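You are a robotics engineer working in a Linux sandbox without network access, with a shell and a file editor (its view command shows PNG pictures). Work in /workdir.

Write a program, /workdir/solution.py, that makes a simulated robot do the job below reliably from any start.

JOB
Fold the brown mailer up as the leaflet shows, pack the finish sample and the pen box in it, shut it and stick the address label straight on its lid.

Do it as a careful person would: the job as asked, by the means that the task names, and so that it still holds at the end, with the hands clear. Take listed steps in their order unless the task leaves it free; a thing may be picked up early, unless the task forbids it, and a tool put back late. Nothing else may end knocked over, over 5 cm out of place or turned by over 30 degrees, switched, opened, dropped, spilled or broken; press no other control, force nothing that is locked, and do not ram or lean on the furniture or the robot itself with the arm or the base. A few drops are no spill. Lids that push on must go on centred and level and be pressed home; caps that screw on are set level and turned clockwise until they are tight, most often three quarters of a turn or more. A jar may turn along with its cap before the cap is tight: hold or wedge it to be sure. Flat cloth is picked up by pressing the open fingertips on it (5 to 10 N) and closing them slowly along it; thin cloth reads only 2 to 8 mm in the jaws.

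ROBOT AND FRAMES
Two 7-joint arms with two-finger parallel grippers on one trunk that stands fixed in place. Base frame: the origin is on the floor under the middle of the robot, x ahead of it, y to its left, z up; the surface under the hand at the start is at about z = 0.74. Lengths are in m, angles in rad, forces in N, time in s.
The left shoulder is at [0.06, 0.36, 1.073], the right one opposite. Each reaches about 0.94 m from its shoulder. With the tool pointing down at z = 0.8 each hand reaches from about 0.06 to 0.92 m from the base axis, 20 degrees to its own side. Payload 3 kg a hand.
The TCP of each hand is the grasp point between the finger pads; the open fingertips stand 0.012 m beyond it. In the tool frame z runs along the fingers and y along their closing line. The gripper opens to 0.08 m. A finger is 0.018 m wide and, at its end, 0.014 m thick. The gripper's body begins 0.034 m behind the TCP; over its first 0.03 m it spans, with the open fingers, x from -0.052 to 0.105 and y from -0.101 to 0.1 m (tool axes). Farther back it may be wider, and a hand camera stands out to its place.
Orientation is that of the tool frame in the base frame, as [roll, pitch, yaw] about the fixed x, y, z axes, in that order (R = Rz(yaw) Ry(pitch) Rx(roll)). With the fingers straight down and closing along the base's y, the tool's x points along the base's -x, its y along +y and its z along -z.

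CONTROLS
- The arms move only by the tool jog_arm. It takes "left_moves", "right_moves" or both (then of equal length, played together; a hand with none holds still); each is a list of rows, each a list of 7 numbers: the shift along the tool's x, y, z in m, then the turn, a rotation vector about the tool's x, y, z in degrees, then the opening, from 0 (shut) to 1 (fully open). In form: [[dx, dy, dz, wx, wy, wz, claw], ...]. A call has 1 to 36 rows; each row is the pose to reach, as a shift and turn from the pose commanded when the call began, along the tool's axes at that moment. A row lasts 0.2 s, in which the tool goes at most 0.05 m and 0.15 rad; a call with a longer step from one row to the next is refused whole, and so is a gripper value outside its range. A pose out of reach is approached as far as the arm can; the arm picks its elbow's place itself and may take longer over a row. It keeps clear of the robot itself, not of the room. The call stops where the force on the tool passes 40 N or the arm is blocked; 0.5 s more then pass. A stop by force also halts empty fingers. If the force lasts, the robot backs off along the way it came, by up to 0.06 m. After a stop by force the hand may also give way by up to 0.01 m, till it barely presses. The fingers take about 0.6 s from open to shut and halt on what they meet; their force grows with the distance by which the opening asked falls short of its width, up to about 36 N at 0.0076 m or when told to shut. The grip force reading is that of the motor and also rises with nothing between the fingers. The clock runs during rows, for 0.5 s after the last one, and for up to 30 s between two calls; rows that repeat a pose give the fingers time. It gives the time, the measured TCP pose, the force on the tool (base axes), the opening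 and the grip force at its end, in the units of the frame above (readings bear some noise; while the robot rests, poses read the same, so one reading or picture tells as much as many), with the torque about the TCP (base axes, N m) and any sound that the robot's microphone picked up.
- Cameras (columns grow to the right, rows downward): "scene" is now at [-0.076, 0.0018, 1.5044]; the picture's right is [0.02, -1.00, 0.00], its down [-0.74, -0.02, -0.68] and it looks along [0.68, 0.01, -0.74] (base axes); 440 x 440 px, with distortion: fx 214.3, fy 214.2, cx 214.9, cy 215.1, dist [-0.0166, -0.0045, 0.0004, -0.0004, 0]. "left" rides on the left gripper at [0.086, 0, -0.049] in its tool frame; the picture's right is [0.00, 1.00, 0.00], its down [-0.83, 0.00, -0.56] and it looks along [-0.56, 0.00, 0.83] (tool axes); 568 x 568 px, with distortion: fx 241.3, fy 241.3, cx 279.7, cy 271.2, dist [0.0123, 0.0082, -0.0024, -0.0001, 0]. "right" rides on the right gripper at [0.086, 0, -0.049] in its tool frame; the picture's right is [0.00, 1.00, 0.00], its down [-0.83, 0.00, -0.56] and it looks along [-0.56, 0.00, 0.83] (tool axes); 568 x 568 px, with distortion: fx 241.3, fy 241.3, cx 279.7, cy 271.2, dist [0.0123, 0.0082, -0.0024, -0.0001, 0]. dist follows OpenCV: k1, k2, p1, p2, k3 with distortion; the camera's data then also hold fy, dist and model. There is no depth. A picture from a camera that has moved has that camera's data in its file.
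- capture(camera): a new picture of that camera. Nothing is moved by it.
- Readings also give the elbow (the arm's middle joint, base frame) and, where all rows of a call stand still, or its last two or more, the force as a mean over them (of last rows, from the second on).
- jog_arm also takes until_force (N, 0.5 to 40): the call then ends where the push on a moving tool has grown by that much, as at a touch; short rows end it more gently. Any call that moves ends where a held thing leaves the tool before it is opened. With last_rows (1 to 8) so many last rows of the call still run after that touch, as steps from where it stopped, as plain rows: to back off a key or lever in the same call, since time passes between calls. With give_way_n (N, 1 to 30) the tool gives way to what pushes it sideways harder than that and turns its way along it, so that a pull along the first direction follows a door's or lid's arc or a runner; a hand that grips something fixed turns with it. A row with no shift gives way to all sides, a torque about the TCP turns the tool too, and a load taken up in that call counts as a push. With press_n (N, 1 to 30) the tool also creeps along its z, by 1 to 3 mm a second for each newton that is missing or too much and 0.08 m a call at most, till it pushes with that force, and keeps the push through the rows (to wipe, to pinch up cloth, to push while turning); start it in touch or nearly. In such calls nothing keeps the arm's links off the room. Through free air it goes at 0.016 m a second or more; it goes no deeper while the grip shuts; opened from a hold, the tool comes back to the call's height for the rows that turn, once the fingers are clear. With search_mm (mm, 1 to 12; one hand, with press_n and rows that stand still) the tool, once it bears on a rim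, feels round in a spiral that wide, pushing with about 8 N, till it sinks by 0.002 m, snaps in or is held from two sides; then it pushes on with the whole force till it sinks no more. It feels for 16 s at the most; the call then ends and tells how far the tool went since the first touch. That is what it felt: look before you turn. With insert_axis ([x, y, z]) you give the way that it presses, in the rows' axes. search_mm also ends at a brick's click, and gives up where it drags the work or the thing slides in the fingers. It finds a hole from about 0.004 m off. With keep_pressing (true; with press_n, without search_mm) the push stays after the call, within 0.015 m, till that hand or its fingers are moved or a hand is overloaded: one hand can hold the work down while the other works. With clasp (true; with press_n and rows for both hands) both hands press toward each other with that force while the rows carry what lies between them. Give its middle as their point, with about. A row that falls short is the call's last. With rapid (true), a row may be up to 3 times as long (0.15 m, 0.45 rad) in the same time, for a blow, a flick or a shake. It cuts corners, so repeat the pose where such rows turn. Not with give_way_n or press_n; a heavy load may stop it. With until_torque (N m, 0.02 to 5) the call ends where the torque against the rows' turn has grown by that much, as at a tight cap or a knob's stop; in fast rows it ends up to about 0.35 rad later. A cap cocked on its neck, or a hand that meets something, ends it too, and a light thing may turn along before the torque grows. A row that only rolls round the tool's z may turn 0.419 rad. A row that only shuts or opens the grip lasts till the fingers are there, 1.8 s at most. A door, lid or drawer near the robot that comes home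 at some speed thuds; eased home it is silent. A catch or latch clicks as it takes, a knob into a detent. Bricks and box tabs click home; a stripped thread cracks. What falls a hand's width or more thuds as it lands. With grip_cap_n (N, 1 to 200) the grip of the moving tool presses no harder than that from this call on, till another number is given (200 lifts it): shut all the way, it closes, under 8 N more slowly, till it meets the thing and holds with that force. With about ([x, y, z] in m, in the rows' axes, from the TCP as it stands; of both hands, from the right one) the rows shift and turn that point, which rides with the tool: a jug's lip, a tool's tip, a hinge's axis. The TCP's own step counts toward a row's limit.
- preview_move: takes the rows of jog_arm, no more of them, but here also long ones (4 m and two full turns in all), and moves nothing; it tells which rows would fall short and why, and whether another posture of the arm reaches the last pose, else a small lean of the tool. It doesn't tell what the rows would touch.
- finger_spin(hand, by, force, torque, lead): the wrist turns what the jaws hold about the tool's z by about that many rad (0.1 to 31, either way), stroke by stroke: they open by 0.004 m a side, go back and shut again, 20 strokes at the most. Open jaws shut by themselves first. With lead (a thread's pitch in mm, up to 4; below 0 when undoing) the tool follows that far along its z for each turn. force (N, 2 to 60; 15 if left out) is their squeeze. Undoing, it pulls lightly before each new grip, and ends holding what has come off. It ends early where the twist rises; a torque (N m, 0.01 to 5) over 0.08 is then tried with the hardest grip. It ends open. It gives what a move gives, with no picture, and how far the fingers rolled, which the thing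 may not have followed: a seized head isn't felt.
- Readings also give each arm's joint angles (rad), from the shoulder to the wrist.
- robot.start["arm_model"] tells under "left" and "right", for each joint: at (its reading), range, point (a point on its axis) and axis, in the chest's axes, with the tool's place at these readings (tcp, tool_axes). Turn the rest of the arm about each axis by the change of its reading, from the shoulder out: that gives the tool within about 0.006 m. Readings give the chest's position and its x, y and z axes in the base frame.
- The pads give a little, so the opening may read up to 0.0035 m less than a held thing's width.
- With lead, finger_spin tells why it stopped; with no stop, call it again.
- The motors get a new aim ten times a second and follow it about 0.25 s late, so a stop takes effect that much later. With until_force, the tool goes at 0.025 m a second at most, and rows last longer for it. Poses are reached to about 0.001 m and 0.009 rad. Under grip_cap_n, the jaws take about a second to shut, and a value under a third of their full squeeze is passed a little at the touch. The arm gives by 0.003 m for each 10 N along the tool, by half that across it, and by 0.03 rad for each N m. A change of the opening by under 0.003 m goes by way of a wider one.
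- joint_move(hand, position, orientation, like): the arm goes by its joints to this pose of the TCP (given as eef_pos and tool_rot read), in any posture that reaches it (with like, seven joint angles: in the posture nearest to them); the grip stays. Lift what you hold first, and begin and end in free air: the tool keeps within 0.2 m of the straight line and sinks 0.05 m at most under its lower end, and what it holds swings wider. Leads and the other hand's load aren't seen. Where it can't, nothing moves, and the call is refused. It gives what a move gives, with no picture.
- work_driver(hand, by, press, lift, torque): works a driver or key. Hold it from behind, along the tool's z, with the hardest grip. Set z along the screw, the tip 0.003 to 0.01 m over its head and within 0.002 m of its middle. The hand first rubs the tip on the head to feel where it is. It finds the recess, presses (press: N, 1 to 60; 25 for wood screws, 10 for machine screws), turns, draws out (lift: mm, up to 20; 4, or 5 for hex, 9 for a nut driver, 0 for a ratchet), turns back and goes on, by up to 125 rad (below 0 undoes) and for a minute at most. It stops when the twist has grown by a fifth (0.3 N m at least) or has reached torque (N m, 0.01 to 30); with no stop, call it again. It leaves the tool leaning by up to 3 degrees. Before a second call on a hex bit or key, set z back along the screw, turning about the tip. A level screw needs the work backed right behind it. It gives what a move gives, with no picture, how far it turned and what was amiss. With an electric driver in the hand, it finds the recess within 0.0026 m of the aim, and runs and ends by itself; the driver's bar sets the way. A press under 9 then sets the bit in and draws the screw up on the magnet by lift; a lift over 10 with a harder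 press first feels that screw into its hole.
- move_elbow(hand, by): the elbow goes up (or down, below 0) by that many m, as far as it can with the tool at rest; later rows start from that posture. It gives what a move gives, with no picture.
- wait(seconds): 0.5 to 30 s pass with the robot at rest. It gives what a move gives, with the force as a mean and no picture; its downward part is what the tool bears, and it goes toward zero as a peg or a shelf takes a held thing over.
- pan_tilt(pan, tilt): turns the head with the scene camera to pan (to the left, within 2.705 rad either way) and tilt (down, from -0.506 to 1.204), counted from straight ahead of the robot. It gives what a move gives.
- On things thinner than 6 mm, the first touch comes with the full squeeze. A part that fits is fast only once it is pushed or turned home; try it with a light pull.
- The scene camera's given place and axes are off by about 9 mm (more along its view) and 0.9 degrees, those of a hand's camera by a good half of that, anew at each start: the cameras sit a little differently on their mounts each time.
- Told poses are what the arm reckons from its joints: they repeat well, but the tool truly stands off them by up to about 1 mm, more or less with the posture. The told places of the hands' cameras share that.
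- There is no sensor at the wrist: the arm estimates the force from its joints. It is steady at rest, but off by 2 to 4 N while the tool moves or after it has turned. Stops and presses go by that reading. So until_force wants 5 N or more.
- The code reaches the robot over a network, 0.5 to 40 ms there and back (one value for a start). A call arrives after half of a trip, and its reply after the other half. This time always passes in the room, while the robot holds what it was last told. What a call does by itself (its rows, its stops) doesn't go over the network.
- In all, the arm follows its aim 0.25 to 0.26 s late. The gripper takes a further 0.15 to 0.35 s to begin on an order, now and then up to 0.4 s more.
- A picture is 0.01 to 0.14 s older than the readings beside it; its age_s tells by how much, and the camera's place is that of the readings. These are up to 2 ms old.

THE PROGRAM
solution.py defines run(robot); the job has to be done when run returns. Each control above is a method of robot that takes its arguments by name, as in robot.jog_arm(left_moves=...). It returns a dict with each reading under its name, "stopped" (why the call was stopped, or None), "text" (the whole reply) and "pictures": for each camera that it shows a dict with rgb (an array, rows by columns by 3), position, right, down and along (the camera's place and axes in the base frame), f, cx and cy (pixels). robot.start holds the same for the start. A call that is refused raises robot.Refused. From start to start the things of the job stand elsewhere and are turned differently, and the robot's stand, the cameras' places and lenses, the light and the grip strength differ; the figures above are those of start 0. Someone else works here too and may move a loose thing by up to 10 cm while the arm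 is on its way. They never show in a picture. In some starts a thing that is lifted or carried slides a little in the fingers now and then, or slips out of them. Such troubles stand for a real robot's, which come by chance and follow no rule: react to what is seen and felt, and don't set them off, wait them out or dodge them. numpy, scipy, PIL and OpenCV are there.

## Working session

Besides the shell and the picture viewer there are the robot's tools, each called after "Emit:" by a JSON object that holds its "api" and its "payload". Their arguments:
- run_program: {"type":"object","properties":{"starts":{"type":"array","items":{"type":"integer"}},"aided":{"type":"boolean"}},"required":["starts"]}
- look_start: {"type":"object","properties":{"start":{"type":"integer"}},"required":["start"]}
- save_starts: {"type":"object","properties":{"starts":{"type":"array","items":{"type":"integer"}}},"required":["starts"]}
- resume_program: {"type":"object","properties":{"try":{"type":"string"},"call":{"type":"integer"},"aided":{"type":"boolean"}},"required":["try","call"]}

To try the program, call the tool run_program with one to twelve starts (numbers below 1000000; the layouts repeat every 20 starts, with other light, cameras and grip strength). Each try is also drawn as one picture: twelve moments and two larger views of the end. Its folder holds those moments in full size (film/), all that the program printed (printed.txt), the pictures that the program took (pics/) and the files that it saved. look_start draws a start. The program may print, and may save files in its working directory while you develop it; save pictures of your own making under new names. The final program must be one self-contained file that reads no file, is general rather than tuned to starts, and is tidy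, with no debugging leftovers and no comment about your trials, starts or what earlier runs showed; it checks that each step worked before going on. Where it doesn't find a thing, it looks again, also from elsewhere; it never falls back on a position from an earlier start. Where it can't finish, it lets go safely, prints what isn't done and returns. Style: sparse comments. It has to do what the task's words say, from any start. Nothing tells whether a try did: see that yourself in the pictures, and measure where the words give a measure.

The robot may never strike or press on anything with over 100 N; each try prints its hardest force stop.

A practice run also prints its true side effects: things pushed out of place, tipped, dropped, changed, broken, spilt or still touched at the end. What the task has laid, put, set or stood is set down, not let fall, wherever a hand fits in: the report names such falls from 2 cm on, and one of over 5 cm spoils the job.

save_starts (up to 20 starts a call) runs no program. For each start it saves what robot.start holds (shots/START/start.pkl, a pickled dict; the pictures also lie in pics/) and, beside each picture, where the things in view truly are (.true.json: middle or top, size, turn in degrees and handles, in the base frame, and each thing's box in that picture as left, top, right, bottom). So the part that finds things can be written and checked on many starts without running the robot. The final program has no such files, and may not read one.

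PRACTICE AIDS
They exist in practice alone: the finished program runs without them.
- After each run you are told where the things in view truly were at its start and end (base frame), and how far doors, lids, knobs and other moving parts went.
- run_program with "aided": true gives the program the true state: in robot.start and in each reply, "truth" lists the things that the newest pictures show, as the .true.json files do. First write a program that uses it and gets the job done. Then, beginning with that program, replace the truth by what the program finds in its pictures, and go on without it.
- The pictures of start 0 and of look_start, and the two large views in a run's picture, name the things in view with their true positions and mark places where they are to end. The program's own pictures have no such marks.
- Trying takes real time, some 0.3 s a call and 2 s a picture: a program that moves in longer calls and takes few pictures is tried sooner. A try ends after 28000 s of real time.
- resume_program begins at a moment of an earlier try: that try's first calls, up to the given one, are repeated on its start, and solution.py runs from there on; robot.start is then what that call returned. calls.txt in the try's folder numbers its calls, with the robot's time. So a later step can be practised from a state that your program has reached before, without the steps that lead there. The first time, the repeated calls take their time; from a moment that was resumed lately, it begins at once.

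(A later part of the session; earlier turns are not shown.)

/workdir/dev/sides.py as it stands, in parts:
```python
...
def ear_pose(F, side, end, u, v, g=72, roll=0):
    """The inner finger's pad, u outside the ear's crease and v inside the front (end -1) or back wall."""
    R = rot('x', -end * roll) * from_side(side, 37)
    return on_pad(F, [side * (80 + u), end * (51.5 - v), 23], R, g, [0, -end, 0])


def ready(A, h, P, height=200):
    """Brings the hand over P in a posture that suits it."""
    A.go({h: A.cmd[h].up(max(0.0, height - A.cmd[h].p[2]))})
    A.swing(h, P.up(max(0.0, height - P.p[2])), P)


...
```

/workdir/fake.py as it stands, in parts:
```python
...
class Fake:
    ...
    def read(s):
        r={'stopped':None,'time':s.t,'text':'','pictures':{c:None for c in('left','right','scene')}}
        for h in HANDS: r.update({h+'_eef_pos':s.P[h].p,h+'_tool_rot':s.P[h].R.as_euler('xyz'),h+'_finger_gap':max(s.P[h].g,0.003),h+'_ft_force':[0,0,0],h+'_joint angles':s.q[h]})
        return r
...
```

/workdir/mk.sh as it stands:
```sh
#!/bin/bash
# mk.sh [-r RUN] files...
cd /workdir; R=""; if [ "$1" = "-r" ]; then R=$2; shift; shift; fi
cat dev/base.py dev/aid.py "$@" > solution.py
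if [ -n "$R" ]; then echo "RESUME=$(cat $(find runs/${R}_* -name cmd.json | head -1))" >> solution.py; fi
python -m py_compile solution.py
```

```bash
cd /workdir && cat dev/aid.py dev/front.py dev/sides.py dev/e2.py
```

```text
VERB=0; JOINTS=0
KNOWN={}
def things(A):
    KNOWN.update({t['name']:t for t in A.r.get('truth',[])}); return KNOWN
def tframe(A,name='brown mailer'):
    m=things(A)[name]; yaw=m['yaw']; T={t['name']:t for t in A.r['truth']}
    if name=='brown mailer' and all(abs(t.get('now',0))<1 for n,t in T.items() if 'front' not in n) and 'brown mailer tuck flap' in T:
        d=np.array(T['brown mailer tuck flap']['pivot'])-m['centre']; yaw=np.degrees(np.arctan2(d[1],d[0]))-90
    return Frame(m['centre'][0]*1000,m['centre'][1]*1000,yaw)
def short(n): return ''.join(w[0] for w in n.split()[2:]).upper()
def show(A,tag,F=None,cam=None,only=None,**ang):
    if cam:
        for c in cam.split(): A.look(c)
    T={t['name']:t for t in A.r.get('truth',[])}
    s=f"{tag} t={A.r['time']:.0f}"
    if 'brown mailer' in T:
        m=T['brown mailer']; F_=F or BASE
        s+=" M(%.0f %.0f %.0f) %.0f/%s"%(*F_.local(np.array(m['centre'])*1000-[0,0,TABLE]),wrap(m['yaw']-F_.yaw),m['tilt'])
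    now={short(n):round(t['now']) for n,t in sorted(T.items()) if 'now' in t}
    s+=' '+' '.join(f"{n}={a}" for n,a in now.items() if abs(a-LAST.get(n,0))>1 or n in ang)
    s+=''.join(' %s?'%n for n in ang if n not in now)
    LAST.update({n:a for n,a in now.items() if abs(a-LAST.get(n,0))>1 or n in ang})
    for h in HANDS:
        f=(F or BASE).R.inv().apply(A.force(h))
        s+=' %s(%.0f %.0f %.0f|%.1f)'%(h[0],*f,A.r[h+'_finger_gap']*1000)
        if F is not None and VERB:
            m=A.measured(h); s+='e(%.1f %.1f %.1f/%.1f)'%(*F.R.inv().apply(m.p-A.cmd[h].p),np.degrees((m.R*A.cmd[h].R.inv()).magnitude()))
    if JOINTS or tag in('over','taken','beside','carried'): s+=' q'+' '.join(str([round(q,1) for q in A.r[h+'_joint angles']]).replace(' ','') for h in HANDS)
    extra=[l for l in A.r['text'].split('\n') if 'sound' in l.lower() or 'click' in l.lower() or 'heard' in l.lower()]
    print(s.replace('-0 ','0 ').replace('-0)','0)').replace('-0|','0|'),*extra)
LAST={}
def run(robot):
    try: trial(robot)
    except Failed as e:
        print('FAILED',str(e)[:60])
        for c in('scene','left','right'): robot.capture(camera=c)
import json
LOG={}; RESUME={}
class Arms(Arms):
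    def __init__(s,robot):
        super().__init__(robot); k='%.1f'%robot.start['time']
        if RESUME and robot.start['time']>0:
            k=min(RESUME,key=lambda t:abs(float(t)-robot.start['time'])); s.cmd={h:Pose(v[:3],Rot.from_rotvec(v[3:6]),v[6]) for h,v in RESUME[k].items()}; LOG[k]=RESUME[k]
    def note(s): LOG['%.2f'%s.r['time']]={h:np.r_[P.p,P.R.as_rotvec(),P.g].round(5).tolist() for h,P in s.cmd.items()}
    def move(s,*a,**k):
        w=super().move(*a,**k); s.note(); return w
    def wait(s,t): super().wait(t); s.note()
    def swing(s,*a,**k): super().swing(*a,**k); s.note()
def run(robot):
    try: trial(robot)
    except Failed as e:
        print('FAILED',str(e)[:70])
        for c in('scene','left','right'): robot.capture(camera=c)
    finally: json.dump(LOG,open('cmd.json','w'))
def leaning(side, deg):
    """Fingers closing along the mailer's y, camera outward, wrist leaning out to that side."""
    return rot('y', side * deg) * plumb(90 - 90 * side)


def on_pad(F, p, R, g, toward, over=0.0):
    """Puts p on the pad of the finger that lies toward the given direction, `over` mm from its tip."""
    return F.pose(p, R, g, (0, np.sign(R.apply([0, 1, 0]) @ toward) * g / 2, 12 - over))


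def unwind(P, Q, t):
    """A pose between two, the camera passing on the robot's side so that the wrist stays in range."""
    def split(R):
        z = R.apply([0, 0, 1])
        axis = np.cross([0, 0, -1], z)
        tilt = axis / max(np.linalg.norm(axis), 1e-9) * np.arccos(np.clip(-z[2], -1, 1))
        x = (Rot.from_rotvec(-tilt) * R).apply([1, 0, 0])
        return np.r_[tilt, np.degrees(np.arctan2(x[1], x[0])) % 360]
    mean = (1 - t) * split(P.R) + t * split(Q.R)
    return Pose(P.p + t * (Q.p - P.p), Rot.from_rotvec(mean[:3]) * plumb(mean[3]), Q.g)


def hover(A, goals, height):
    """Rises to the given height, crosses over and stays there."""
    def high(P):
        return P.up(max(0.0, height - P.p[2]))
    ends = {h: (high(A.cmd[h]), high(P)) for h, P in goals.items()}
    A.go({h: [P] + [unwind(P, Q, t) for t in (0.33, 0.67, 1)] for h, (P, Q) in ends.items()})


def land(A, goals, height=90):
    hover(A, goals, height)
    A.go({h: P.up(max(0.0, 24 - P.p[2])) for h, P in goals.items()}, v=200)
    A.go(goals, v=14)


def touch_down(A, h, depth):
    """Lowers what the hand holds till it meets the table; returns the height of the fingertips."""
    if not A.move({h: A.cmd[h].up(-depth)}, v=8, until_force=6):
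        raise Failed('the card in the %s hand does not reach the table' % h)
    return A.measured(h).p[2] - 12


def fork(A, h):
    """Shuts the fingers on a panel whose edge lies on one of them, which turns the panel up."""
    for _ in range(3):
        A.grip(h, 20)
        if 1 < A.grip(h, 0) < 3.5:
            return
    raise Failed('the %s hand has no grip on the card' % h)


def between(a, b, step):
    a, b = np.array(a, float), np.array(b, float)
    return [a + t * (b - a) for t in steps(0, 1, step / max(np.abs(b - a).max(), 1e-6))]


def under_front(F, y, z, lean):
    return on_pad(F, [30, y, z], rot('x', lean) * plumb(0), 54, [0, -1, 0], 14)


def front_grip(F, side, x, lean, roll=0.0, g=0.0, r=40.0):
    """The hand on the front wall, r from its crease, about which it rolls the wall outward."""
    p = np.array([side * x, -51.5, 1.5]) + rot('x', roll).apply([0, 0, r])
    return F.pose(p, rot('x', roll) * leaning(side, lean), g)


def raise_front(A, F):
    """Lifts the front wall where it overhangs the table, creases it and keeps hold of it."""
    hold = F.pose([10, 160, -1], rot('x', -18) * plumb(90), 70, (8.8, 0, 12))
    land(A, {'left': hold, 'right': under_front(F, -124, 26, 20)})
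    A.go({'right': [under_front(F, -124, 0, 20), under_front(F, -108, 0, 20), under_front(F, -105, 28, 25),
                    under_front(F, -99, 50, 35)]}, v=40)
    show(A, 'under', F)  #dbg
    A.go({'right': A.cmd['right'].shifted(F.R.apply([0, -8, -9])).gap(20)}, v=6)
    A.go({'left': [hold.up(30), under_flap(F, 220, 120)]})
    fork(A, 'right')
    show(A, 'fgrip', F)  #dbg
    A.go({'right': [front_grip(F, 1, 30, 0, roll, r=42) for roll in steps(35, 0, 8)]})
    r = touch_down(A, 'right', 22)
    show(A, 'r%.0f' % r, F)  #dbg
    A.go({'right': [front_grip(F, 1, 30, 0, roll, r=r) for roll in steps(0, -34, 8)]})
    show(A, 'f124', F, FW=124)  #dbg
    A.wait(5)
    A.go({'right': [front_grip(F, 1, 30, 0, roll, r=r) for roll in steps(-34, 16, 8)]})
    A.grip('right', 14)
    show(A, 'loose', F, FW=74)  #dbg
    A.go({'right': front_grip(F, 1, 30, 20, 16, 14)})
    A.grip('right', 0)


def under_flap(F, y, z):
    return on_pad(F, [0, y, z], rot('x', -35) * plumb(180), 38, [0, 1, 0], 14)


def flap_grip(F, r, wall, flap):
    """The hand on the tuck flap, r from its crease; back wall and lid lie in line. Angles are to the table."""
    return F.pose([0, *([51.5, 1.5] + 158.7 * cs(wall) + r * cs(flap))], rot('x', flap - 90) * plumb(180))


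def catch_flap(A, F):
    """Seesaws the blank on the table's edge at F, so that a finger gets under the tuck flap, and grips that."""
    A.go({'right': front_grip(F, 1, 30, 20).up(1), 'left': under_flap(F, 282, 100)}, v=120)
    A.go({'right': front_grip(F, 1, 30, 20, 12).up(-10)}, v=20)
    show(A, 'tipped', F, 'left')  #dbg
    A.go({'left': under_flap(F, 282, 33)}, v=100)
    A.go({'left': under_flap(F, 252, 33)}, v=40)
    show(A, 'in', F)  #dbg
    A.go({'right': front_grip(F, 1, 30, 20, 14)})
    A.grip('right', 60)
    fork(A, 'left')
    show(A, 'shut', F)  #dbg
    A.go({'left': [flap_grip(F, 36, 0, a) for a in steps(55, 90, 8)]}, v=60)
    r = touch_down(A, 'left', 26)
    show(A, 'r%.0f' % r, F, TF=90)  #dbg
    A.go({'left': [flap_grip(F, r, 0, a) for a in steps(90, 55, 8)]})
    A.grip('right', 0)
    show(A, 'flap', F, TF=55)  #dbg
    return r - 1.5


def raise_back(A, F, G, r):
    """Swings back wall and lid up while carrying the blank to G, then folds them far over."""
    last = (0, 55, 14, 0)
    for stage in ((45, 50, -5, 0.4), (80, 65, 10, 0.7), (104, 86, 24, 1), (48, 54, 17, 1)):
        way = [(F.toward(G, t), wall, flap, roll) for wall, flap, roll, t in between(last, stage, 6)]
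        A.go({'left': [flap_grip(H, r, wall, flap) for H, wall, flap, _ in way],
              'right': [front_grip(H, 1, 30, 20, roll).up(1) for H, _, _, roll in way]}, v=140)
        last = stage
        show(A, stage, way[-1][0], BW=stage[0], TF=stage[1] - stage[0], FW=90 - stage[2])  #dbg
    A.grip('right', 24)
    show(A, 'relaxed', G)  #dbg
    land(A, {'right': G.pose([184, 0, -5], leaning(1, 12), 58, (8.8, 0, 12))}, 85)
    show(A, 'held', G)  #dbg
    A.go({'left': [flap_grip(G, r + 3, *k) for k in between((48, 44), (100, 82), 6)]}, v=140)
    show(A, 'b100', G, BW=100, TF=-18)  #dbg
    A.go({'left': [flap_grip(G, r + 3, *k) for k in between((100, 82), (153, 129), 6)]}, v=140)
    show(A, 'b153', G, BW=153, TF=-24)  #dbg
    A.wait(5)
    A.go({'left': [flap_grip(G, r + 3, *k) for k in between((153, 129), (84, 86), 7)]}, v=160)
    show(A, 'b84', G, BW=84, TF=0)  #dbg
    A.grip('left', 50)
    A.go({'left': A.cmd['left'].up(55)})
    show(A, 'bfree', G, 'scene', BW=77)  #dbg


def from_side(side, pitch):
    """Fingers pointing in from that side and closing along the mailer's y, camera up."""
    return rot('y', side * (90 - pitch)) * plumb(90 + 90 * side)


def ear_pose(F, side, end, u, v, g=72, roll=0):
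    """The inner finger's pad, u outside the ear's crease and v inside the front (end -1) or back wall."""
    R = rot('x', -end * roll) * from_side(side, 37)
    return on_pad(F, [side * (80 + u), end * (51.5 - v), 23], R, g, [0, -end, 0])


def ready(A, h, P, height=200):
    """Brings the hand over P in a posture that suits it."""
    A.go({h: A.cmd[h].up(max(0.0, height - A.cmd[h].p[2]))})
    A.swing(h, P.up(max(0.0, height - P.p[2])), P)


def fold_ears(A, F, side):
    """Pushes each ear round its corner and pinches it against its wall, so that it stays turned in."""
    h, n = HAND[side], 'R' if side > 0 else 'L'
    ready(A, h, ear_pose(F, side, 1, 75, 70), 120)
    show(A, 'over', F)  #dbg
    for end in (1, -1):
        e = n + ('FE' if end < 0 else 'BE')  #dbg
        def at(*k):
            return ear_pose(F, side, end, *k)
        A.go({h: [at(70, -38), at(43, -38)]})
        show(A, 'behind', F)  #dbg
        A.go({h: [at(43, -16), at(39, -2)]}, v=50)
        show(A, 'half', F, **{e: 35})  #dbg
        A.go({h: [at(28, 9), at(12, 14)]}, v=50)
        show(A, 'round', F, **{e: 75})  #dbg
        A.go({h: at(-13, 16)}, v=40)
        show(A, 'in', F, **{e: 125})  #dbg
        A.go({h: at(-13, -2, 0, 10) if end > 0 else at(-13, 1, 0, 2)}, v=30)
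        A.wait(1)
        show(A, 'pinch', F, **{e: 175})  #dbg
        A.grip(h, 40)
        A.go({h: [at(14, 14), at(70, 14)]}, v=90)
        show(A, 'free', F, **{e: 90})  #dbg


def tilted(F, side, deg, P):
    """P as it rides with the mailer when that side is raised about the opposite edge of the base."""
    pivot, turn = F.point([-side * 83, 0, 0]), F.R * rot('y', -side * deg) * F.R.inv()
    return Pose(pivot + turn.apply(P.p - pivot), turn * P.R, P.g)


def wall_pose(F, side, x, z, lean=0, g=0):
    """Fingers astride a side wall; x and z give the tip of the inner finger's pad."""
    return on_pad(F, [side * x, -17, z], rot('y', side * lean) * plumb(-90), g, [-side, 0, 0])


def holding(F, side):
    return front_grip(F, side, 52, 22, 2, r=45)


def crease_front(A, F, h):
    """Presses the front wall flat onto the base, from where it springs back upright."""
    def at(angle, r=44):
        y, z = [-51.5, 1.5] + r * cs(180 - angle) + 1.5 * cs(270 - angle)
        return F.pose([-25, y, z], plumb(-90), 0, (-8.8, 0, 12))
    hover(A, {h: at(52)}, 95)
    A.go({h: at(52)})
    show(A, 'fw0', F)  #dbg
    A.go({h: [at(a) for a in steps(52, 160, 15)]}, v=70)
    A.wait(3)
    show(A, 'fw160', F, FW=160)  #dbg
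    A.go({h: [at(a) for a in steps(160, 65, 16)] + [at(65).up(45)]}, v=90)
    show(A, 'fwfree', F, FW=88)  #dbg


def roll_wall(A, F, side):
    """Lifts a side wall and rolls it over the ears, while the other hand holds the mailer."""
    h, other, n = HAND[side], HAND[-side], 'R' if side > 0 else 'L'
    held = A.cmd[other]
    def at(*k):
        return wall_pose(F, side, *k)
    def hold(deg):
        return tilted(F, side, deg, held)
    ready(A, h, at(215, 84, 58), 150)
    A.go({h: at(215, 84, 58)})
    show(A, 'beside', F)  #dbg
    A.go({other: [hold(d) for d in (7, 14, 21)]}, w=25)
    A.go({h: [at(200, 80, 58), at(172, 78, 58)]}, v=80)
    show(A, 'under', F)  #dbg
    A.go({other: [hold(14), hold(7), hold(0)], h: [at(168, 80, 58), at(158, 80, 58), at(142, 76, 58)]}, v=40)
    show(A, 'down', F, **{n + 'OW': 54, n + 'WT': 6, n + 'IW': 6})  #dbg
    for k in ((112, 78, 55, 30), (82, 82, 50, 50), (56, 78, 40, 52), (49, 60, 22, 46), (52, 42, 8, 37), (60, 28, 0, 28)):
        A.go({h: at(*k)}, v=40)
        show(A, k, F)  #dbg


def seat_wall(A, F, side):
    h, n = HAND[side], 'R' if side > 0 else 'L'
    k = {n + 'OW': 90, n + 'WT': 90, n + 'IW': 90, 'FW': 90, 'BW': 90}  #dbg
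    A.go({h: wall_pose(F, side, 79.8, 22)}, grip_cap_n=14)
    A.wait(0.5)
    show(A, 'pinch', F, **k)  #dbg
    for z in (14, 9, 5):
        A.move({h: wall_pose(F, side, 79.8, z)}, v=10)
        show(A, 'z%.1f' % (A.measured(h).p[2] - 12), F, **k)  #dbg
    A.go({h: A.measured(h).gap(0)})
    A.grip(h, 30, grip_cap_n=200)
    A.go({h: wall_pose(F, side, 64.8, 42, 0, 30)}, v=60)
    show(A, 'open', F, h, **k)  #dbg


def prop_lid(A, F, side):
    """Lets go of the front wall and pushes the lid upright from behind."""
    h = HAND[side]
    A.grip(h, 30)
    way = [F.pose([side * 50, y, z], leaning(side, 30)) for y, z in ((-40, 232), (125, 232), (125, 190), (50, 190))]
    A.go({h: [A.cmd[h].back(50)] + way[:3]})
    A.go({h: way[3]}, v=60)
    show(A, 'propped', F, BW=88)  #dbg


def take_front(A, F, side):
    h = HAND[side]
    P = holding(F, side).gap(36)
    ready(A, h, P.back(80), 115)
    A.go({h: P.back(45)})
    A.go({h: P}, v=100)
    A.grip(h, 0)
    show(A, 'taken', F, FW=88)  #dbg


def carry(A, F, G, h):
    P = A.cmd[h]
    Q = Pose(G.point(F.local(P.p)), G.R * F.R.inv() * P.R)
    A.go({h: [P.up(2), Q.up(2), Q]}, v=120)
    show(A, 'carried', G)  #dbg


EDGE=243
def part2(A,G):
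    A.go({'left':G.pose([-30,-90,140],plumb(-135))})
    crease_front(A,G,'left'); take_front(A,G,-1); fold_ears(A,G,1); take_front(A,G,1); A.grip('left',30); A.go({'left':A.cmd['left'].back(50)}); fold_ears(A,G,-1)
    roll_wall(A,G,-1); prop_lid(A,G,1); seat_wall(A,G,-1)
def trial(robot):
    A=Arms(robot); G=Frame(469.5,125,-89.5); part2(A,G)
def dry(robot,F):
    A=Arms(robot); F=Frame(EDGE+8,80,-90); G=Frame(470,125,-90)
    hover(A,{'left':flap_grip(F,22,0,55),'right':front_grip(F,1,30,20,14)},0); robot.rows=[]; robot.extra={"feeder":(.469,-.252,-100),"leaflet":(.815,.008,-94)}
    raise_back(A,F,G,21.5); part2(A,G)
```

```bash
cd /workdir && cat dev/drag.py dev/e1.py fake.py kin.py
```

```text
MIDDLE = 45
PRESS_POINTS = np.array([[side * x, y, 0] for side in (-1, 1) for x, y in (
    (30, -90), (65, -90), (105, -80), (125, -32), (170, -28), (170, 0), (170, 28), (125, 32), (105, 78), (60, 110),
    (85, 145), (100, 172), (50, 190), (15, 195), (40, 235), (60, -45), (60, 0), (60, 55), (110, 0), (20, 150))], float)


def drag(A, F, G, edge, feeder):
    """Slides the flat blank toward G under the fingertips of both hands."""
    here, there = F.moved(0, MIDDLE), G.moved(0, MIDDLE)
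    turn = wrap(there.yaw - here.yaw)
    if abs(turn) > 30:
        there = Frame(max(there.o[0] + 30, 390), there.o[1], there.yaw)
    far = np.linalg.norm(there.o - here.o)
    limit = 25 if far > 60 else 65
    there = Frame(*there.o[:2], here.yaw + np.clip(turn, -limit, limit))
    way = [Frame(*here.toward(there, t).o[:2], here.toward(there, t * t).yaw).moved(0, -MIDDLE) for t in np.linspace(0, 1, 9)]
    tracks = np.array([H.point(PRESS_POINTS) for H in way])
    usable = (tracks[..., 0].min(0) > edge + 25) & (np.linalg.norm(tracks - feeder.o, axis=2).min(0) > 215)
    apart = tracks[:, :, None] - tracks[:, None, :]
    score = np.minimum(apart[..., 1].min(0), 250) - 0.2 * np.abs(apart[..., 0].mean(0)) - 1e3 * ~(usable[:, None] & usable)
    picks = np.unravel_index(score.argmax(), score.shape)
    ahead = Frame(0, 0, -90)
    paths = {HAND[side]: [ahead.pose(ahead.local(p) - [0, 0, 1.5], leaning(side, 12), 0, (8.8, 0, 12)) for p in tracks[:, i]]
             for side, i in zip((-1, 1), picks)}
    land(A, {h: path[0] for h, path in paths.items()}, 50)
    show(A, 'pressed', F)  #dbg
    A.move(paths, v=22)
    show(A, 'dragged', way[-1])  #dbg
    A.go({h: A.cmd[h].up(40) for h in HANDS})
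    return way[-1]


EDGE=243
def park(A,I,T):
    R=plumb(0 if abs(wrap(I.yaw-150))<90 else 180); P=I.pose([0,0,5],R,80); Q=Pose([*T,P.p[2]+0.5],P.R,0)
    hover(A,{'left':P},70); A.go({'left':P},v=120); A.grip('left',0); hover(A,{'left':Q},60); show(A,'carry'); A.go({'left':Q},v=60); A.grip('left',80); A.go({'left':A.cmd['left'].up(50)})
def trial(robot):
    A=Arms(robot); F=tframe(A); feeder=Frame(469,-252,-100); G=Frame(EDGE+72,80,-90)
    park(A,tframe(A,'pen box'),(680,400)); park(A,tframe(A,'finish sample'),(600,480))
    for i in range(5):
        if np.linalg.norm(F.o-G.o)<8 and abs(wrap(F.yaw-G.yaw))<3: break
        drag(A,F,G,EDGE,feeder); A.look('scene'); F=tframe(A); show(A,'now',G)
    raise_front(A,F); F=Frame(EDGE+8,80,-90); r=catch_flap(A,F); raise_back(A,F,Frame(445,140,-90),r)
def dry(robot,F):
    global touch_down,fork
    touch_down=lambda A,h,d:28; fork=lambda A,h:A.grip(h,0)
    A=Arms(robot); F=Frame(EDGE+72,80,-90)
    raise_front(A,F); F=Frame(EDGE+8,80,-90); r=catch_flap(A,F); raise_back(A,F,Frame(445,140,-90),r)
"""offline kinematic check: python fake.py x y yaw  (uses solution.py's dry(robot,F))"""
import sys
from kin import *
G={}; exec(open('solution.py').read(),G); Pose=G['Pose']; HANDS=G['HANDS']
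class MF:
    def __init__(s,F,z=0): s.R=F.R; s.o=F.o/1000+[0,0,.74+z/1000]; s.yaw=F.yaw
class Fake:
    class Refused(Exception): pass
    def __init__(s,q=None):
        s.q={h:(ARM[h].at.copy() if q is None else np.array(q[h])) for h in HANDS}; s.P={}; s.t=0; s.rows=[]; s.ang={}; s.extra={}; s.shots=[]
        for h in HANDS:
            t,R,_,_=ARM[h].fk(s.q[h]); s.P[h]=Pose(t,Rot.from_matrix(R),0.08)
        s.start={**S,**s.read()}
    def read(s):
        r={'stopped':None,'time':s.t,'text':'','pictures':{c:None for c in('left','right','scene')}}
        for h in HANDS: r.update({h+'_eef_pos':s.P[h].p,h+'_tool_rot':s.P[h].R.as_euler('xyz'),h+'_finger_gap':max(s.P[h].g,0.003),h+'_ft_force':[0,0,0],h+'_joint angles':s.q[h]})
        return r
    def jog_arm(s,**k):
        M={h:k[h+'_moves'] for h in HANDS if h+'_moves' in k}; P0=dict(s.P)
        for i in range(len(next(iter(M.values())))):
            err={}
            for h,m in M.items():
                r=m[i]; P=Pose(P0[h].p+P0[h].R.apply(r[:3]),P0[h].R*Rot.from_rotvec(r[3:6],degrees=True),r[6]*.08)
                s.q[h],err[h]=ARM[h].ik(P.p,P.R.as_matrix(),s.q[h]); s.P[h]=P
            s.rows.append((dict(s.P),dict(s.q),err)); s.t+=0.2
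        s.t+=0.5; return s.read()
    def joint_move(s,hand,position,orientation,like=None):
        h=hand; R=Rot.from_euler('xyz',orientation); q0=s.q[h]; q,e=ARM[h].ik(np.array(position),R.as_matrix(),q0 if like is None else np.array(like),it=100)
        for t in np.linspace(0,1,15):
            s.q[h]=q0+t*(q-q0); p,Q,_,_=ARM[h].fk(s.q[h]); s.P[h]=Pose(p,Rot.from_matrix(Q),s.P[h].g); s.rows.append((dict(s.P),dict(s.q),{h:e}))
        s.t+=3; return s.read()
    def wait(s,seconds): s.t+=seconds; return s.read()
    def capture(s,camera): return s.read()
def chainof(n): return [] if n is None else [n]+chainof(PAN[n][0])
def show(A,tag,F=None,cam=None,**ang):
    s=A.robot; moved={n for n,a in ang.items() if a!=s.ang.get(n,0)}; s.ang.update(ang); W={}; lim={}
    if F is not None and getattr(s,'F',None) is not None and F is not s.F or 'Z' in moved: moved.add('B')
    s.F=F=F or s.F
    for i,(P,q,err) in enumerate(s.rows):
        T=scene(MF(F,s.ang.get('Z',0)),s.ang,P,q,s.extra)
        for (a,b),d in gaps(T,0.006).items():
            if 'tip' in a and (b=='table' or b in PAN) and (d>-2.0 or b in moved or b in('table','B') or not any(s.ang.get(n,0) for n in chainof(b))): continue
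            if b in PAN and i<len(s.rows)-1 and moved&set(chainof(b)): continue
            if d<W.get((a,b),(99,))[0]: W[a,b]=(d,i)
        for h in err:
            m=np.minimum(q[h]-ARM[h].rng[:,0],ARM[h].rng[:,1]-q[h]); j=m.argmin()
            if err[h]>1e-3: lim[h]='%s UNREACH j%d %.3f@%d'%(h,j+1,err[h],i)
            elif m[j]<0.08 and h not in lim: lim[h]='%s near j%d'%(h,j+1)
    if W or lim or '-v' in sys.argv: print(f'{tag} t={s.t:.0f} n={len(s.rows)}',*lim.values(),*[f'{a}/{b}={d:.0f}@{i}' for (a,b),(d,i) in sorted(W.items(),key=lambda k:k[1])[:6]],*([s.q[h].round(2) for h in HANDS] if '-q' in sys.argv else []))
    if s.rows: s.shots.append((str(tag),T,F))
    s.rows=[]
G['show']=show
x,y,yaw=map(float,sys.argv[1:4]); R=Fake(); G['dry'](R,G['Frame'](x,y,yaw)); print('total',round(R.t))
if '-d' in sys.argv:
    want=sys.argv[sys.argv.index('-d')+1].split(','); ims=[]
    for tag,T,F in R.shots:
        if tag in want:
            c=F.point([0,0,70])/1000+[0,0,.74]; im=np.vstack([draw(T,c,F.yaw-90,15,800,360),draw(T,c,F.yaw,10,800,360),draw(T,c,F.yaw-90,88,800,360)]); cv2.putText(im,tag,(3,14),0,0.5,(0,0,0)); ims.append(im)
    cv2.imwrite('pics/a.png',np.hstack(ims)[...,::-1])
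import pickle,numpy as np,mujoco,cv2
from scipy.spatial.transform import Rotation as Rot
from scipy.spatial import ConvexHull
S=pickle.load(open('/workdir/shots/0/start.pkl','rb')); AM=S['arm_model']; CH=np.array([0,0,1.073])
def rv(a,t):
    K=np.array([[0,-a[2],a[1]],[a[2],0,-a[0]],[-a[1],a[0],0]]); return np.eye(3)+np.sin(t)*K+(1-np.cos(t))*K@K
class Arm:
    def __init__(s,h):
        m=AM[h]; s.h=h; s.at=np.array(m['at']); s.rng=np.array(m['range']); s.pt=np.array(m['point'])+CH
        s.ax=np.array(m['axis']); s.ax/=np.linalg.norm(s.ax,axis=1)[:,None]; s.tcp=np.array(m['tcp'])+CH; s.R=Rot.from_matrix(np.array(m['tool_axes']).T).as_matrix()
    def fk(s,q):
        R=np.eye(3);t=np.zeros(3);P=[];A=[]
        for i in range(7):
            P.append(R@s.pt[i]+t);A.append(R@s.ax[i]); Q=rv(s.ax[i],q[i]-s.at[i]); t=t+R@(s.pt[i]-Q@s.pt[i]); R=R@Q
        return R@s.tcp+t,R@s.R,np.array(P),np.array(A)
    def ik(s,p,R,q,it=25,null=0.03):
        q=q.copy(); mid=s.rng.mean(1); half=(s.rng[:,1]-s.rng[:,0])/2
        for k in range(it):
            t,Q,P,A=s.fk(q); e=np.r_[p-t,0.3*Rot.from_matrix(R@Q.T).as_rotvec()]
            if k>2 and np.linalg.norm(e)<1e-4: break
            J=np.vstack([np.cross(A,t-P).T,0.3*A.T]); w=np.ones(7)
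            for _ in range(2):
                Jw=J*w; Ji=Jw.T@np.linalg.inv(Jw@Jw.T+1e-4*np.eye(6)); d=Ji@e
                if k<2: d+=w*((np.eye(7)-Ji@Jw)@(-null*3*((q-mid)/half)**5))
                w=((q+d>=s.rng[:,0])&(q+d<=s.rng[:,1]))*w
            q=np.clip(q+d*min(1,0.3/max(abs(d).max(),1e-9)),*s.rng.T)
        return q,np.linalg.norm(e)
ARM={h:Arm(h) for h in('left','right')}
def box(x,y,z): return np.array([[a,b,c] for a in x for b in y for c in z],float)
def cyl(r,z,n=12): return np.array([[r*np.cos(a),r*np.sin(a),c] for a in np.arange(n)*2*np.pi/n for c in z])
cam=box((-12,12),(-12,12),(-22,2))@np.array([[-.83,0,-.56],[0,1,0],[-.56,0,.83]])+[83,0,-51]
HAND={'body':np.vstack([box((-17,17),(-92,92),[-34]),box((-20,20),(-101,101),[-46]),box((-26,26),(-101,101),[-85]),box((-31,31),(-40,40),[-90]),box((-22,22),(-97,97),[-108])]),
 'sbox':box((-52,-29),(-16,16),(-85,-41)),'cam':cam,'stalk':np.vstack([box([28],(-5,5),(-98,-86)),box([82],(-5,5),(-78,-66))]),
 'l7':cyl(44,(-100,-160)),'pilot':box((-22,22),(-90,90),(-145,-108)),'l6':cyl(50,(-155,-262))}
FING={'tip':box((-8.8,8.8),(0,13.8),(-6,12)),'fin':np.vstack([box((-9,9),(8,14),[-6]),box((-10.5,10.5),(10,26),(-24,-35))])}
def mir(p): return [(-x,y) for x,y in p]
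ear=[(80,54),(123,54),(127,57),(127,93),(102,107.5),(80,109)]
wing=[(72,114),(79,114.5),(92,122),(104,133),(114,146),(122.5,158),(122.5,187),(72,205)]
def rc(a,b,c,d): return [(a,c),(b,c),(b,d),(a,d)]
PAN={'B':(None,rc(-83,83,-51.5,51.5),None,None),'FW':('B',rc(-80,80,-110,-51.5),(0,-51.5),(-1,0)),'BW':('B',rc(-80,80,51.5,110.7),(0,51.5),(1,0)),
 'L':('BW',rc(-72,72,110.7,210.2),(0,110.7),(1,0)),'TF':('L',[(-68,210.2),(68,210.2),(68,244),(62,257),(49,263),(-49,263),(-62,257),(-68,244)],(0,210.2),(1,0))}
for n,s in(('R',1),('L',-1)):
    f=(lambda p:p) if s>0 else mir
    PAN[n+'LW']=('L',f(wing),(72*s,0),(0,-s)); PAN[n+'BE']=('BW',f(ear),(80*s,0),(0,-s)); PAN[n+'FE']=('FW',f([(x,-y) for x,y in ear]),(80*s,0),(0,-s))
    PAN[n+'OW']=('B',f(rc(83.2,142.3,-53,53)),(83.2*s,0),(0,-s)); PAN[n+'WT']=(n+'OW',f(rc(142.3,149.1,-49,49)),(142.3*s,0),(0,-s))
    PAN[n+'IW']=(n+'WT',f([(149.1,-49),(206,-46),(206,46),(149.1,49)]),(149.1*s,0),(0,-s))
def panels(ang):
    T={}
    for n,(par,poly,pv,ax) in PAN.items():
        if par is None: T[n]=(np.eye(3),np.zeros(3)); continue
        R,t=T[par]; Q=rv([*ax,0],np.radians(ang.get(n,0))); p=np.array([*pv,1.5])/1000; T[n]=(R@Q,t+R@(p-Q@p))
    return T
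V={n:np.array([[x,y,z] for x,y in v[1] for z in(0,3)])/1000 for n,v in PAN.items()}
def sph(r): return np.vstack([cyl(r,[0],8),cyl(r*.7,[-.7*r,.7*r],8),[[0,0,r],[0,0,-r]]])
for h in 'lr':
    for n,v in HAND.items(): V[h+'.'+n]=v/1000
    for n,v in FING.items(): V[h+'.'+n+'+']=v/1000; V[h+'.'+n+'-']=v*[1,-1,1]/1000
    V[h+'.j6']=cyl(50,(-45,125))/1000; V[h+'.fore']=np.vstack([sph(60)+[0,0,60],sph(60)+[0,0,380]])/1000
V['table']=box((0.0,1.0),(-.7,.7),(.70,.74)); V['feeder']=box((-.06,.06),(-.059,.059),(0,.075))
V['leaflet']=np.vstack([box((-.21,.21),(-.096,.096),[0]),box((-.21,.21),[0.0],[.265])])
xml='<mujoco><asset>'+''.join(f'<mesh name="{n}" vertex="{" ".join(map(str,v.ravel()))}"/>' for n,v in V.items())+'</asset><worldbody>'+''.join(f'<body name="{n}" mocap="true"><geom name="{n}" type="mesh" mesh="{n}"/></body>' for n in V)+'</worldbody></mujoco>'
M=mujoco.MjModel.from_xml_string(xml); D=mujoco.MjData(M); ID={n:i for i,n in enumerate(V)}
HULL={n:ConvexHull(v) for n,v in V.items()}
def scene(F,ang,hands,q=None,extra={}):
    T={'table':(np.eye(3),np.zeros(3))}; FR=F.R.as_matrix()
    for n,(R,t) in panels(ang).items(): T[n]=(FR@R,FR@t+F.o)
    for n,(x,y,yaw) in extra.items(): T[n]=(rv([0,0,1],np.radians(yaw)),np.array([x,y,.74]))
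    for h,P in hands.items():
        R=P.R.as_matrix()
        for n in HAND: T[h[0]+'.'+n]=(R,P.p)
        for n in FING:
            T[h[0]+'.'+n+'+']=(R,P.p+R[:,1]*P.g/2); T[h[0]+'.'+n+'-']=(R,P.p-R[:,1]*P.g/2)
        if q and h in q:
            _,_,J,A=ARM[h].fk(q[h])
            al=lambda z:Rot.align_vectors([z],[[0,0,1]])[0].as_matrix()
            T[h[0]+'.j6']=(al(A[5]),J[5]); T[h[0]+'.fore']=(al(J[3]-J[5]),J[5])
    return T
def gaps(T,lim=0.012):
    for n,(R,t) in T.items():
        D.mocap_pos[ID[n]]=t; mujoco.mju_mat2Quat(D.mocap_quat[ID[n]],np.ascontiguousarray(R).ravel())
    mujoco.mj_kinematics(M,D); out={}
    for a in T:
        if a[1:2]!='.': continue
        for b in T:
            if b[:2]==a[:2] or (a[0]=='r' and b[:2]=='l.'): continue
            L=lim*(2.5 if b[1:2]=='.' else 1); i,j=ID[a],ID[b]
            if np.linalg.norm(D.geom_xpos[i]-D.geom_xpos[j])>M.geom_rbound[i]+M.geom_rbound[j]+L: continue
            d=mujoco.mj_geomDistance(M,D,i,j,L,None)
            if d<L-1e-6: out[a,b]=d*1000
    return out
def draw(T,c,az,el,scale=1000,size=400):
    d=-np.array([np.cos(np.radians(az))*np.cos(np.radians(el)),np.sin(np.radians(az))*np.cos(np.radians(el)),np.sin(np.radians(el))])
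    r=np.array([-np.sin(np.radians(az)),np.cos(np.radians(az)),0]); B=np.array([r,np.cross(d,r),d])
    im=np.full((size,size,3),255,np.uint8); Z=np.full((size,size),1e9); Y,X=np.mgrid[:size,:size]
    for n,(R,t) in T.items():
        col=np.array({'l.':(120,160,255),'r.':(130,220,130),'ta':(200,200,200),'fe':(70,70,90),'le':(240,240,220)}.get(n[:2],(230,170,90)))
        P=(V[n]@R.T+t-c)@B.T*scale+[size/2,size/2,0]
        for f,e in zip(HULL[n].simplices,HULL[n].equations):
            N=B@R@e[:3]
            if N[2]>-1e-3: continue
            lo=np.clip(P[f,:2].min(0).astype(int)-1,0,size); hi=np.clip(P[f,:2].max(0).astype(int)+2,0,size)
            if (hi<=lo).any(): continue
            sl=np.s_[lo[1]:hi[1],lo[0]:hi[0]]; m=np.zeros((hi-lo)[::-1],np.uint8); cv2.fillConvexPoly(m,np.round((P[f,:2]-lo)*16).astype(np.int32),1,8,4)
            z=np.clip(P[f[0],2]-(N[0]*(X[sl]-P[f[0],0])+N[1]*(Y[sl]-P[f[0],1]))/N[2],P[f,2].min(),P[f,2].max()); k=(m>0)&(z<Z[sl])
            Z[sl][k]=z[k]; im[sl][k]=col*(0.62+0.38*N@[-.4,-.6,-.69])
    return im
```

```bash
cd /workdir; python - <<'E'
import re
s=open('dev/sides.py').read()
s=s.replace("ready(A, h, ear_pose(F, side, 1, 75, 70), 120)","ready(A, h, ear_pose(F, side, 1, 75, 70), 160)")
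open('dev/sides.py','w').write(s)
E
./mk.sh -r 034 dev/front.py dev/sides.py dev/e2.py; python fake.py 0 0 0
```

```text
(48, 54, 17, 1) t=11 n=10 l.pilot/leaflet=-3@9 l.body/leaflet=0@9
relaxed t=11 n=1 l.pilot/leaflet=-3@0 l.body/leaflet=0@0
held t=16 n=15 l.pilot/leaflet=-3@0 l.body/leaflet=0@0
b100 t=18 n=9 l.pilot/leaflet=-3@0 l.body/leaflet=4@0
b84 t=28 n=10 l.fin+/TF=5@9
half t=55 n=5 r.cam/RLW=-7@4
round t=56 n=4 r.cam/RLW=-13@1 r.stalk/RLW=-1@2
in t=57 n=4 r.cam/RLW=-7@0 r.cam/L=-5@2 r.stalk/RLW=-2@3 r.body/RLW=2@3 r.cam/TF=5@3
pinch t=60 n=3 r.cam/RLW=-6@0 r.cam/L=-5@2 r.tip+/BW=-5@2 r.stalk/RLW=-1@0 r.body/RLW=0@1 r.fin+/RBE=0@2
free t=62 n=7 r.cam/RLW=-8@2 r.cam/L=-5@0 r.stalk/RLW=-0@1 r.body/RLW=0@0
pinch t=70 n=4 r.tip-/FW=-3@3 r.fin-/FW=5@3 r.fin-/RFE=5@3
taken t=79 n=22 l.j6/r.j6=1@21
over t=84 n=20 l.j6/r.j6=1@0
half t=87 n=5 l.cam/LLW=-7@4
round t=89 n=4 l.cam/LLW=-13@1 l.stalk/LLW=-1@2
in t=90 n=4 l.cam/LLW=-7@0 l.cam/L=-5@2 l.stalk/LLW=-2@3 l.body/LLW=2@3 l.cam/TF=5@3
pinch t=92 n=3 l.cam/LLW=-6@0 l.cam/L=-5@2 l.tip-/BW=-5@2 l.stalk/LLW=-1@0 l.body/LLW=2@0 l.fin-/BW=3@2
free t=94 n=7 l.cam/LLW=-8@2 l.cam/L=-5@0 l.stalk/LLW=-0@1 l.body/LLW=3@0
pinch t=103 n=4 l.tip+/FW=-3@3 l.fin+/FW=0@3 l.fin+/LFE=5@3
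under t=113 n=9 r.tip-/RFE=-6@5 r.fin-/RFE=3@2
down t=114 n=6 r.fin-/RFE=3@1
(112, 78, 55, 30) t=116 n=3 l.tip-/LIW=-12@0 l.fin-/LIW=-4@1 l.body/LIW=2@2
(82, 82, 50, 50) t=117 n=3 l.body/LIW=-19@2 l.sbox/LIW=-12@2
(56, 78, 40, 52) t=118 n=3 l.body/LIW=-34@2 l.sbox/LIW=-13@0 l.tip+/LOW=-7@1 l.fin+/LWT=-6@2 l.fin+/LIW=-6@2 l.tip+/LWT=-4@0
(49, 60, 22, 46) t=119 n=3 l.body/LIW=-35@0 l.fin+/LIW=-10@1 l.fin+/LWT=-3@0 l.fin+/LOW=1@0
(52, 42, 8, 37) t=120 n=2 l.body/LIW=-33@0 l.fin+/LIW=1@0 l.body/r.sbox=3@1 l.fin+/LWT=6@0
(60, 28, 0, 28) t=121 n=2 l.body/LIW=-34@1 l.body/r.sbox=-3@1
propped t=126 n=18 l.body/LIW=-34@0 r.tip-/TF=-7@17 l.body/r.sbox=-3@0 r.fin-/TF=-2@17
pinch t=127 n=1 r.tip-/TF=-3@0 l.body/LWT=0@0 l.fin-/LIW=3@0 l.fin+/LOW=3@0 r.fin-/TF=5@0 l.fin-/LWT=6@0
z14.0 t=128 n=4 l.tip-/LIW=-5@3 l.tip+/LOW=-5@0 r.tip-/TF=-3@0 l.body/LWT=-2@3 l.body/LOW=-1@3 l.body/LIW=-1@3
z9.0 t=129 n=3 l.body/LWT=-7@2 l.body/LOW=-6@2 l.body/LIW=-6@2 l.tip-/LIW=-5@2 l.tip+/LOW=-5@0 r.tip-/TF=-3@0
z5.0 t=130 n=2 l.body/LWT=-11@1 l.body/LOW=-10@1 l.body/LIW=-10@1 l.body/LFE=-7@1 l.tip-/LIW=-5@1 l.tip+/LOW=-5@0
open t=133 n=6 l.body/LWT=-11@0 l.body/LOW=-10@0 l.body/LIW=-10@0 l.body/LFE=-7@0 l.tip-/LIW=-5@0 l.tip+/LOW=-5@0
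total 133
```

Emit:
{"api": "resume_program", "payload": {"try": "034_start16", "call": 67, "aided": true}}

```text
start 16: the program ran to its end; ended at 133 s after 7 calls; force stops 1, the hardest at 40 N; side effects: parcel front is still touched; parcel right inner is still touched; picture: runs/045_start16/film.png
truly, at the start (base frame, m): brown mailer middle [0.455, 0.114, 0.741], turned -66.0 degrees; finish sample middle [0.369, 0.372, 0.748], turned 56.0 degrees; brown mailer inside top [0.458, 0.116, 0.743], turned -66.0 degrees; pen box middle [0.522, 0.359, 0.748], turned -124.0 degrees; address label middle [0.426, -0.245, 0.815], turned -100.0 degrees; leaflet middle [0.815, 0.008, 0.873], turned -94.0 degrees; brown mailer left lid wing middle [0.563, 0.265, 0.741], turned to 0.0 degrees (shut 90.0, open 0.0); brown mailer left back ear middle [0.485, 0.24, 0.741], turned to 0.0 degrees (shut 90.0, open 0.0); brown mailer right inner wall middle [0.528, -0.048, 0.741], turned to -0.0 degrees (shut 90.0, open 0.0); brown mailer left inner wall middle [0.382, 0.276, 0.741], turned to -0.0 degrees (shut 90.0, open 0.0); brown mailer right back ear middle [0.569, 0.053, 0.741], turned to 0.0 degrees (shut 90.0, open 0.0); brown mailer right wall top middle [0.514, -0.019, 0.741], turned to -0.0 degrees (shut 90.0, open 0.0); brown mailer right lid wing middle [0.64, 0.094, 0.741], turned to 0.0 degrees (shut 90.0, open 0.0); brown mailer left wall top middle [0.395, 0.247, 0.741], turned to -0.0 degrees (shut 90.0, open 0.0); brown mailer right outer wall middle [0.501, 0.011, 0.741], turned to -0.0 degrees (shut 90.0, open 0.0); brown mailer left outer wall middle [0.408, 0.217, 0.741], turned to -0.0 degrees (shut 90.0, open 0.0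)
truly, at the end (base frame, m): brown mailer middle [0.484, 0.122, 0.741], turned -91.0 degrees; finish sample middle [0.6, 0.48, 0.748], turned 56.0 degrees; brown mailer inside top [0.488, 0.122, 0.743], turned -91.0 degrees; pen box middle [0.68, 0.401, 0.748], turned -124.0 degrees; address label middle [0.426, -0.245, 0.815], turned -100.0 degrees; brown mailer right inner wall middle [0.48, -0.056, 0.741], turned to 0.1 degrees (shut 90.0, open 0.0); brown mailer right wall top middle [0.48, -0.024, 0.741], turned to -0.1 degrees (shut 90.0, open 0.0); brown mailer front wall middle [0.452, 0.123, 0.763], turned to 133.5 degrees (shut 90.0, open 0.0); brown mailer right outer wall middle [0.481, 0.009, 0.741], turned to 0.0 degrees (shut 90.0, open 0.0); brown mailer right front ear middle [0.449, 0.021, 0.762], turned to -1.4 degrees (shut 90.0, open 0.0); brown mailer left front ear middle [0.454, 0.225, 0.762], turned to -1.4 degrees (shut 90.0, open 0.0); brown mailer back wall middle [0.542, 0.121, 0.771], turned to 77.9 degrees (shut 90.0, open 0.0); brown mailer right back ear middle [0.539, 0.018, 0.769], turned to -0.9 degrees (shut 90.0, open 0.0); brown mailer left outer wall middle [0.487, 0.235, 0.742], turned to 0.0 degrees (shut 90.0, open 0.0); brown mailer left back ear middle [0.544, 0.223, 0.769], turned to -1.4 degrees (shut 90.0, open 0.0); brown mailer lid middle [0.552, 0.121, 0.849], turned to 7.2 degrees (shut 90.0, open 0.0)
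truly, parts that move: brown mailer left lid wing turns from 90 (shut) to 0 (open) degrees: 0 at the start, 0 to 0.4 on the way, 0.4 at the end; brown mailer left back ear turns from 90 (shut) to 0 (open) degrees: 0 at the start, -1.4 to 0 on the way, -1.4 at the end; brown mailer right inner wall turns from 90 (shut) to 0 (open) degrees: -0 at the start, -0 to 0.6 on the way, 0.1 at the end; brown mailer left inner wall turns from 90 (shut) to 0 (open) degrees: -0 at the start, -0 to -0 on the way, -0 at the end; brown mailer right back ear turns from 90 (shut) to 0 (open) degrees: 0 at the start, -0.9 to 0 on the way, -0.9 at the end; brown mailer right wall top turns from 90 (shut) to 0 (open) degrees: -0 at the start, -0.1 to 0.1 on the way, -0.1 at the end; brown mailer right lid wing turns from 90 (shut) to 0 (open) degrees: 0 at the start, 0 to 0.7 on the way, 0.7 at the end; brown mailer left wall top turns from 90 (shut) to 0 (open) degrees: -0 at the start, -0 to 0.7 on the way, 0.7 at the end
fw0 t=131 M(0 0 2) 0/0 BW=79 FW=71 l(-1 -4 4|0.0) r(-2 -3 20|57.8)
STOP 133.2 stopped in row 8 (left hand): the force on the tool passed its limit at 40 N (the readings [] []
FAILED a move was cut short: stopped in row 8 (left hand): the force on the t
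```

View /workdir/runs/045_start16/film.png

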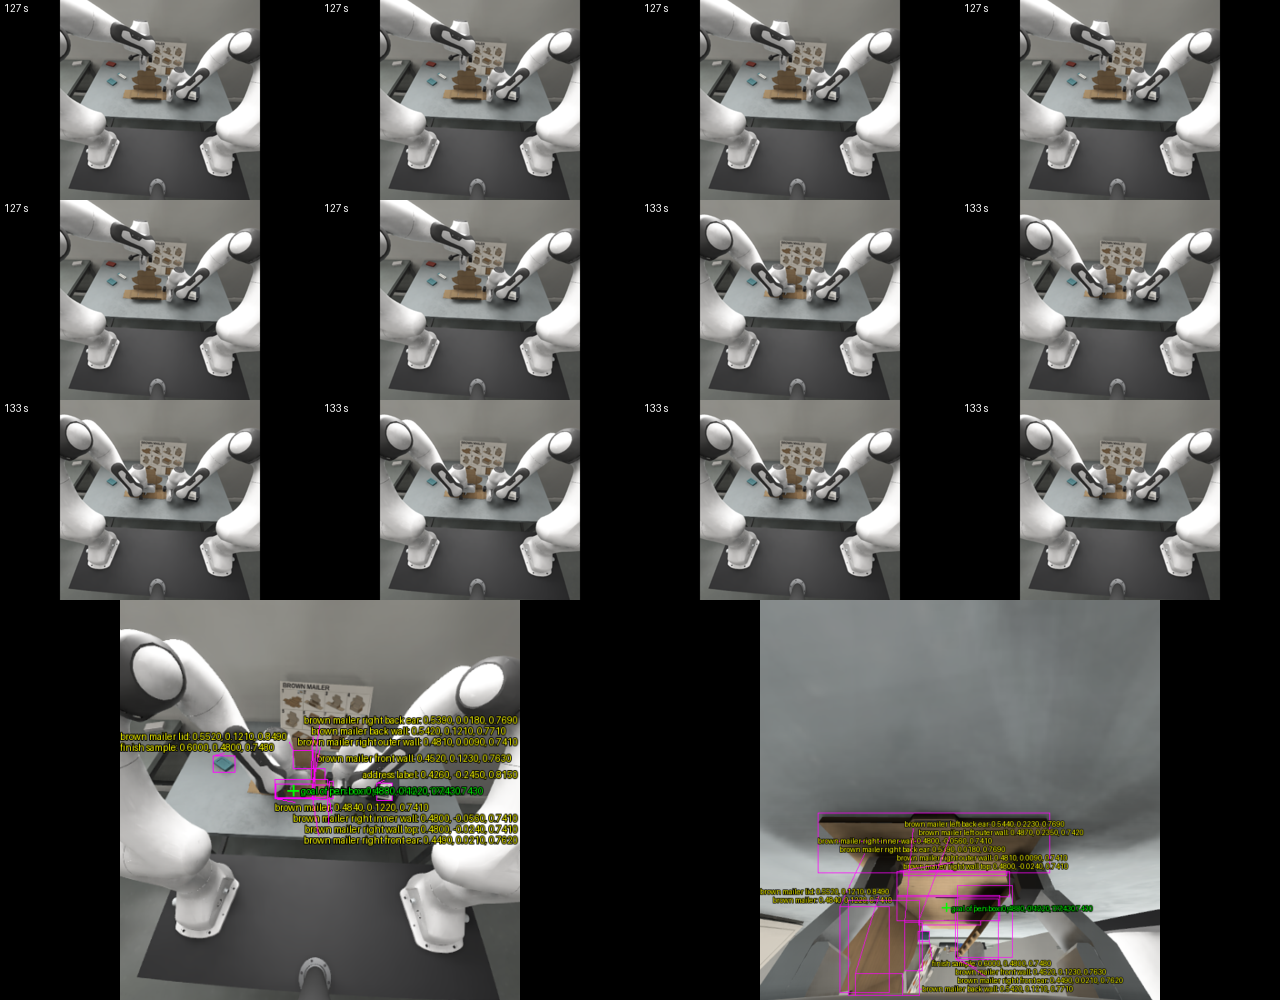

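```bash
cd /workdir && cat runs/045_start16/calls.txt | tail -8 | cut -c1-300; ls runs/045_start16/ runs/045_start16/pics
```

```text
67 126.6 s capture
68 128.3 s jog_arm
69 130.2 s jog_arm
70 130.9 s jog_arm
71 133.2 s jog_arm
72 133.2 s capture
73 133.2 s capture
74 133.2 s capture
runs/045_start16/:
calls.txt
cmd.json
film
film.png
pics
printed.txt
solution.py

runs/045_start16/pics:
090_scene.json
090_scene.png
095_scene.json
095_scene.png
096_left.json
096_left.png
097_right.json
097_right.png
```

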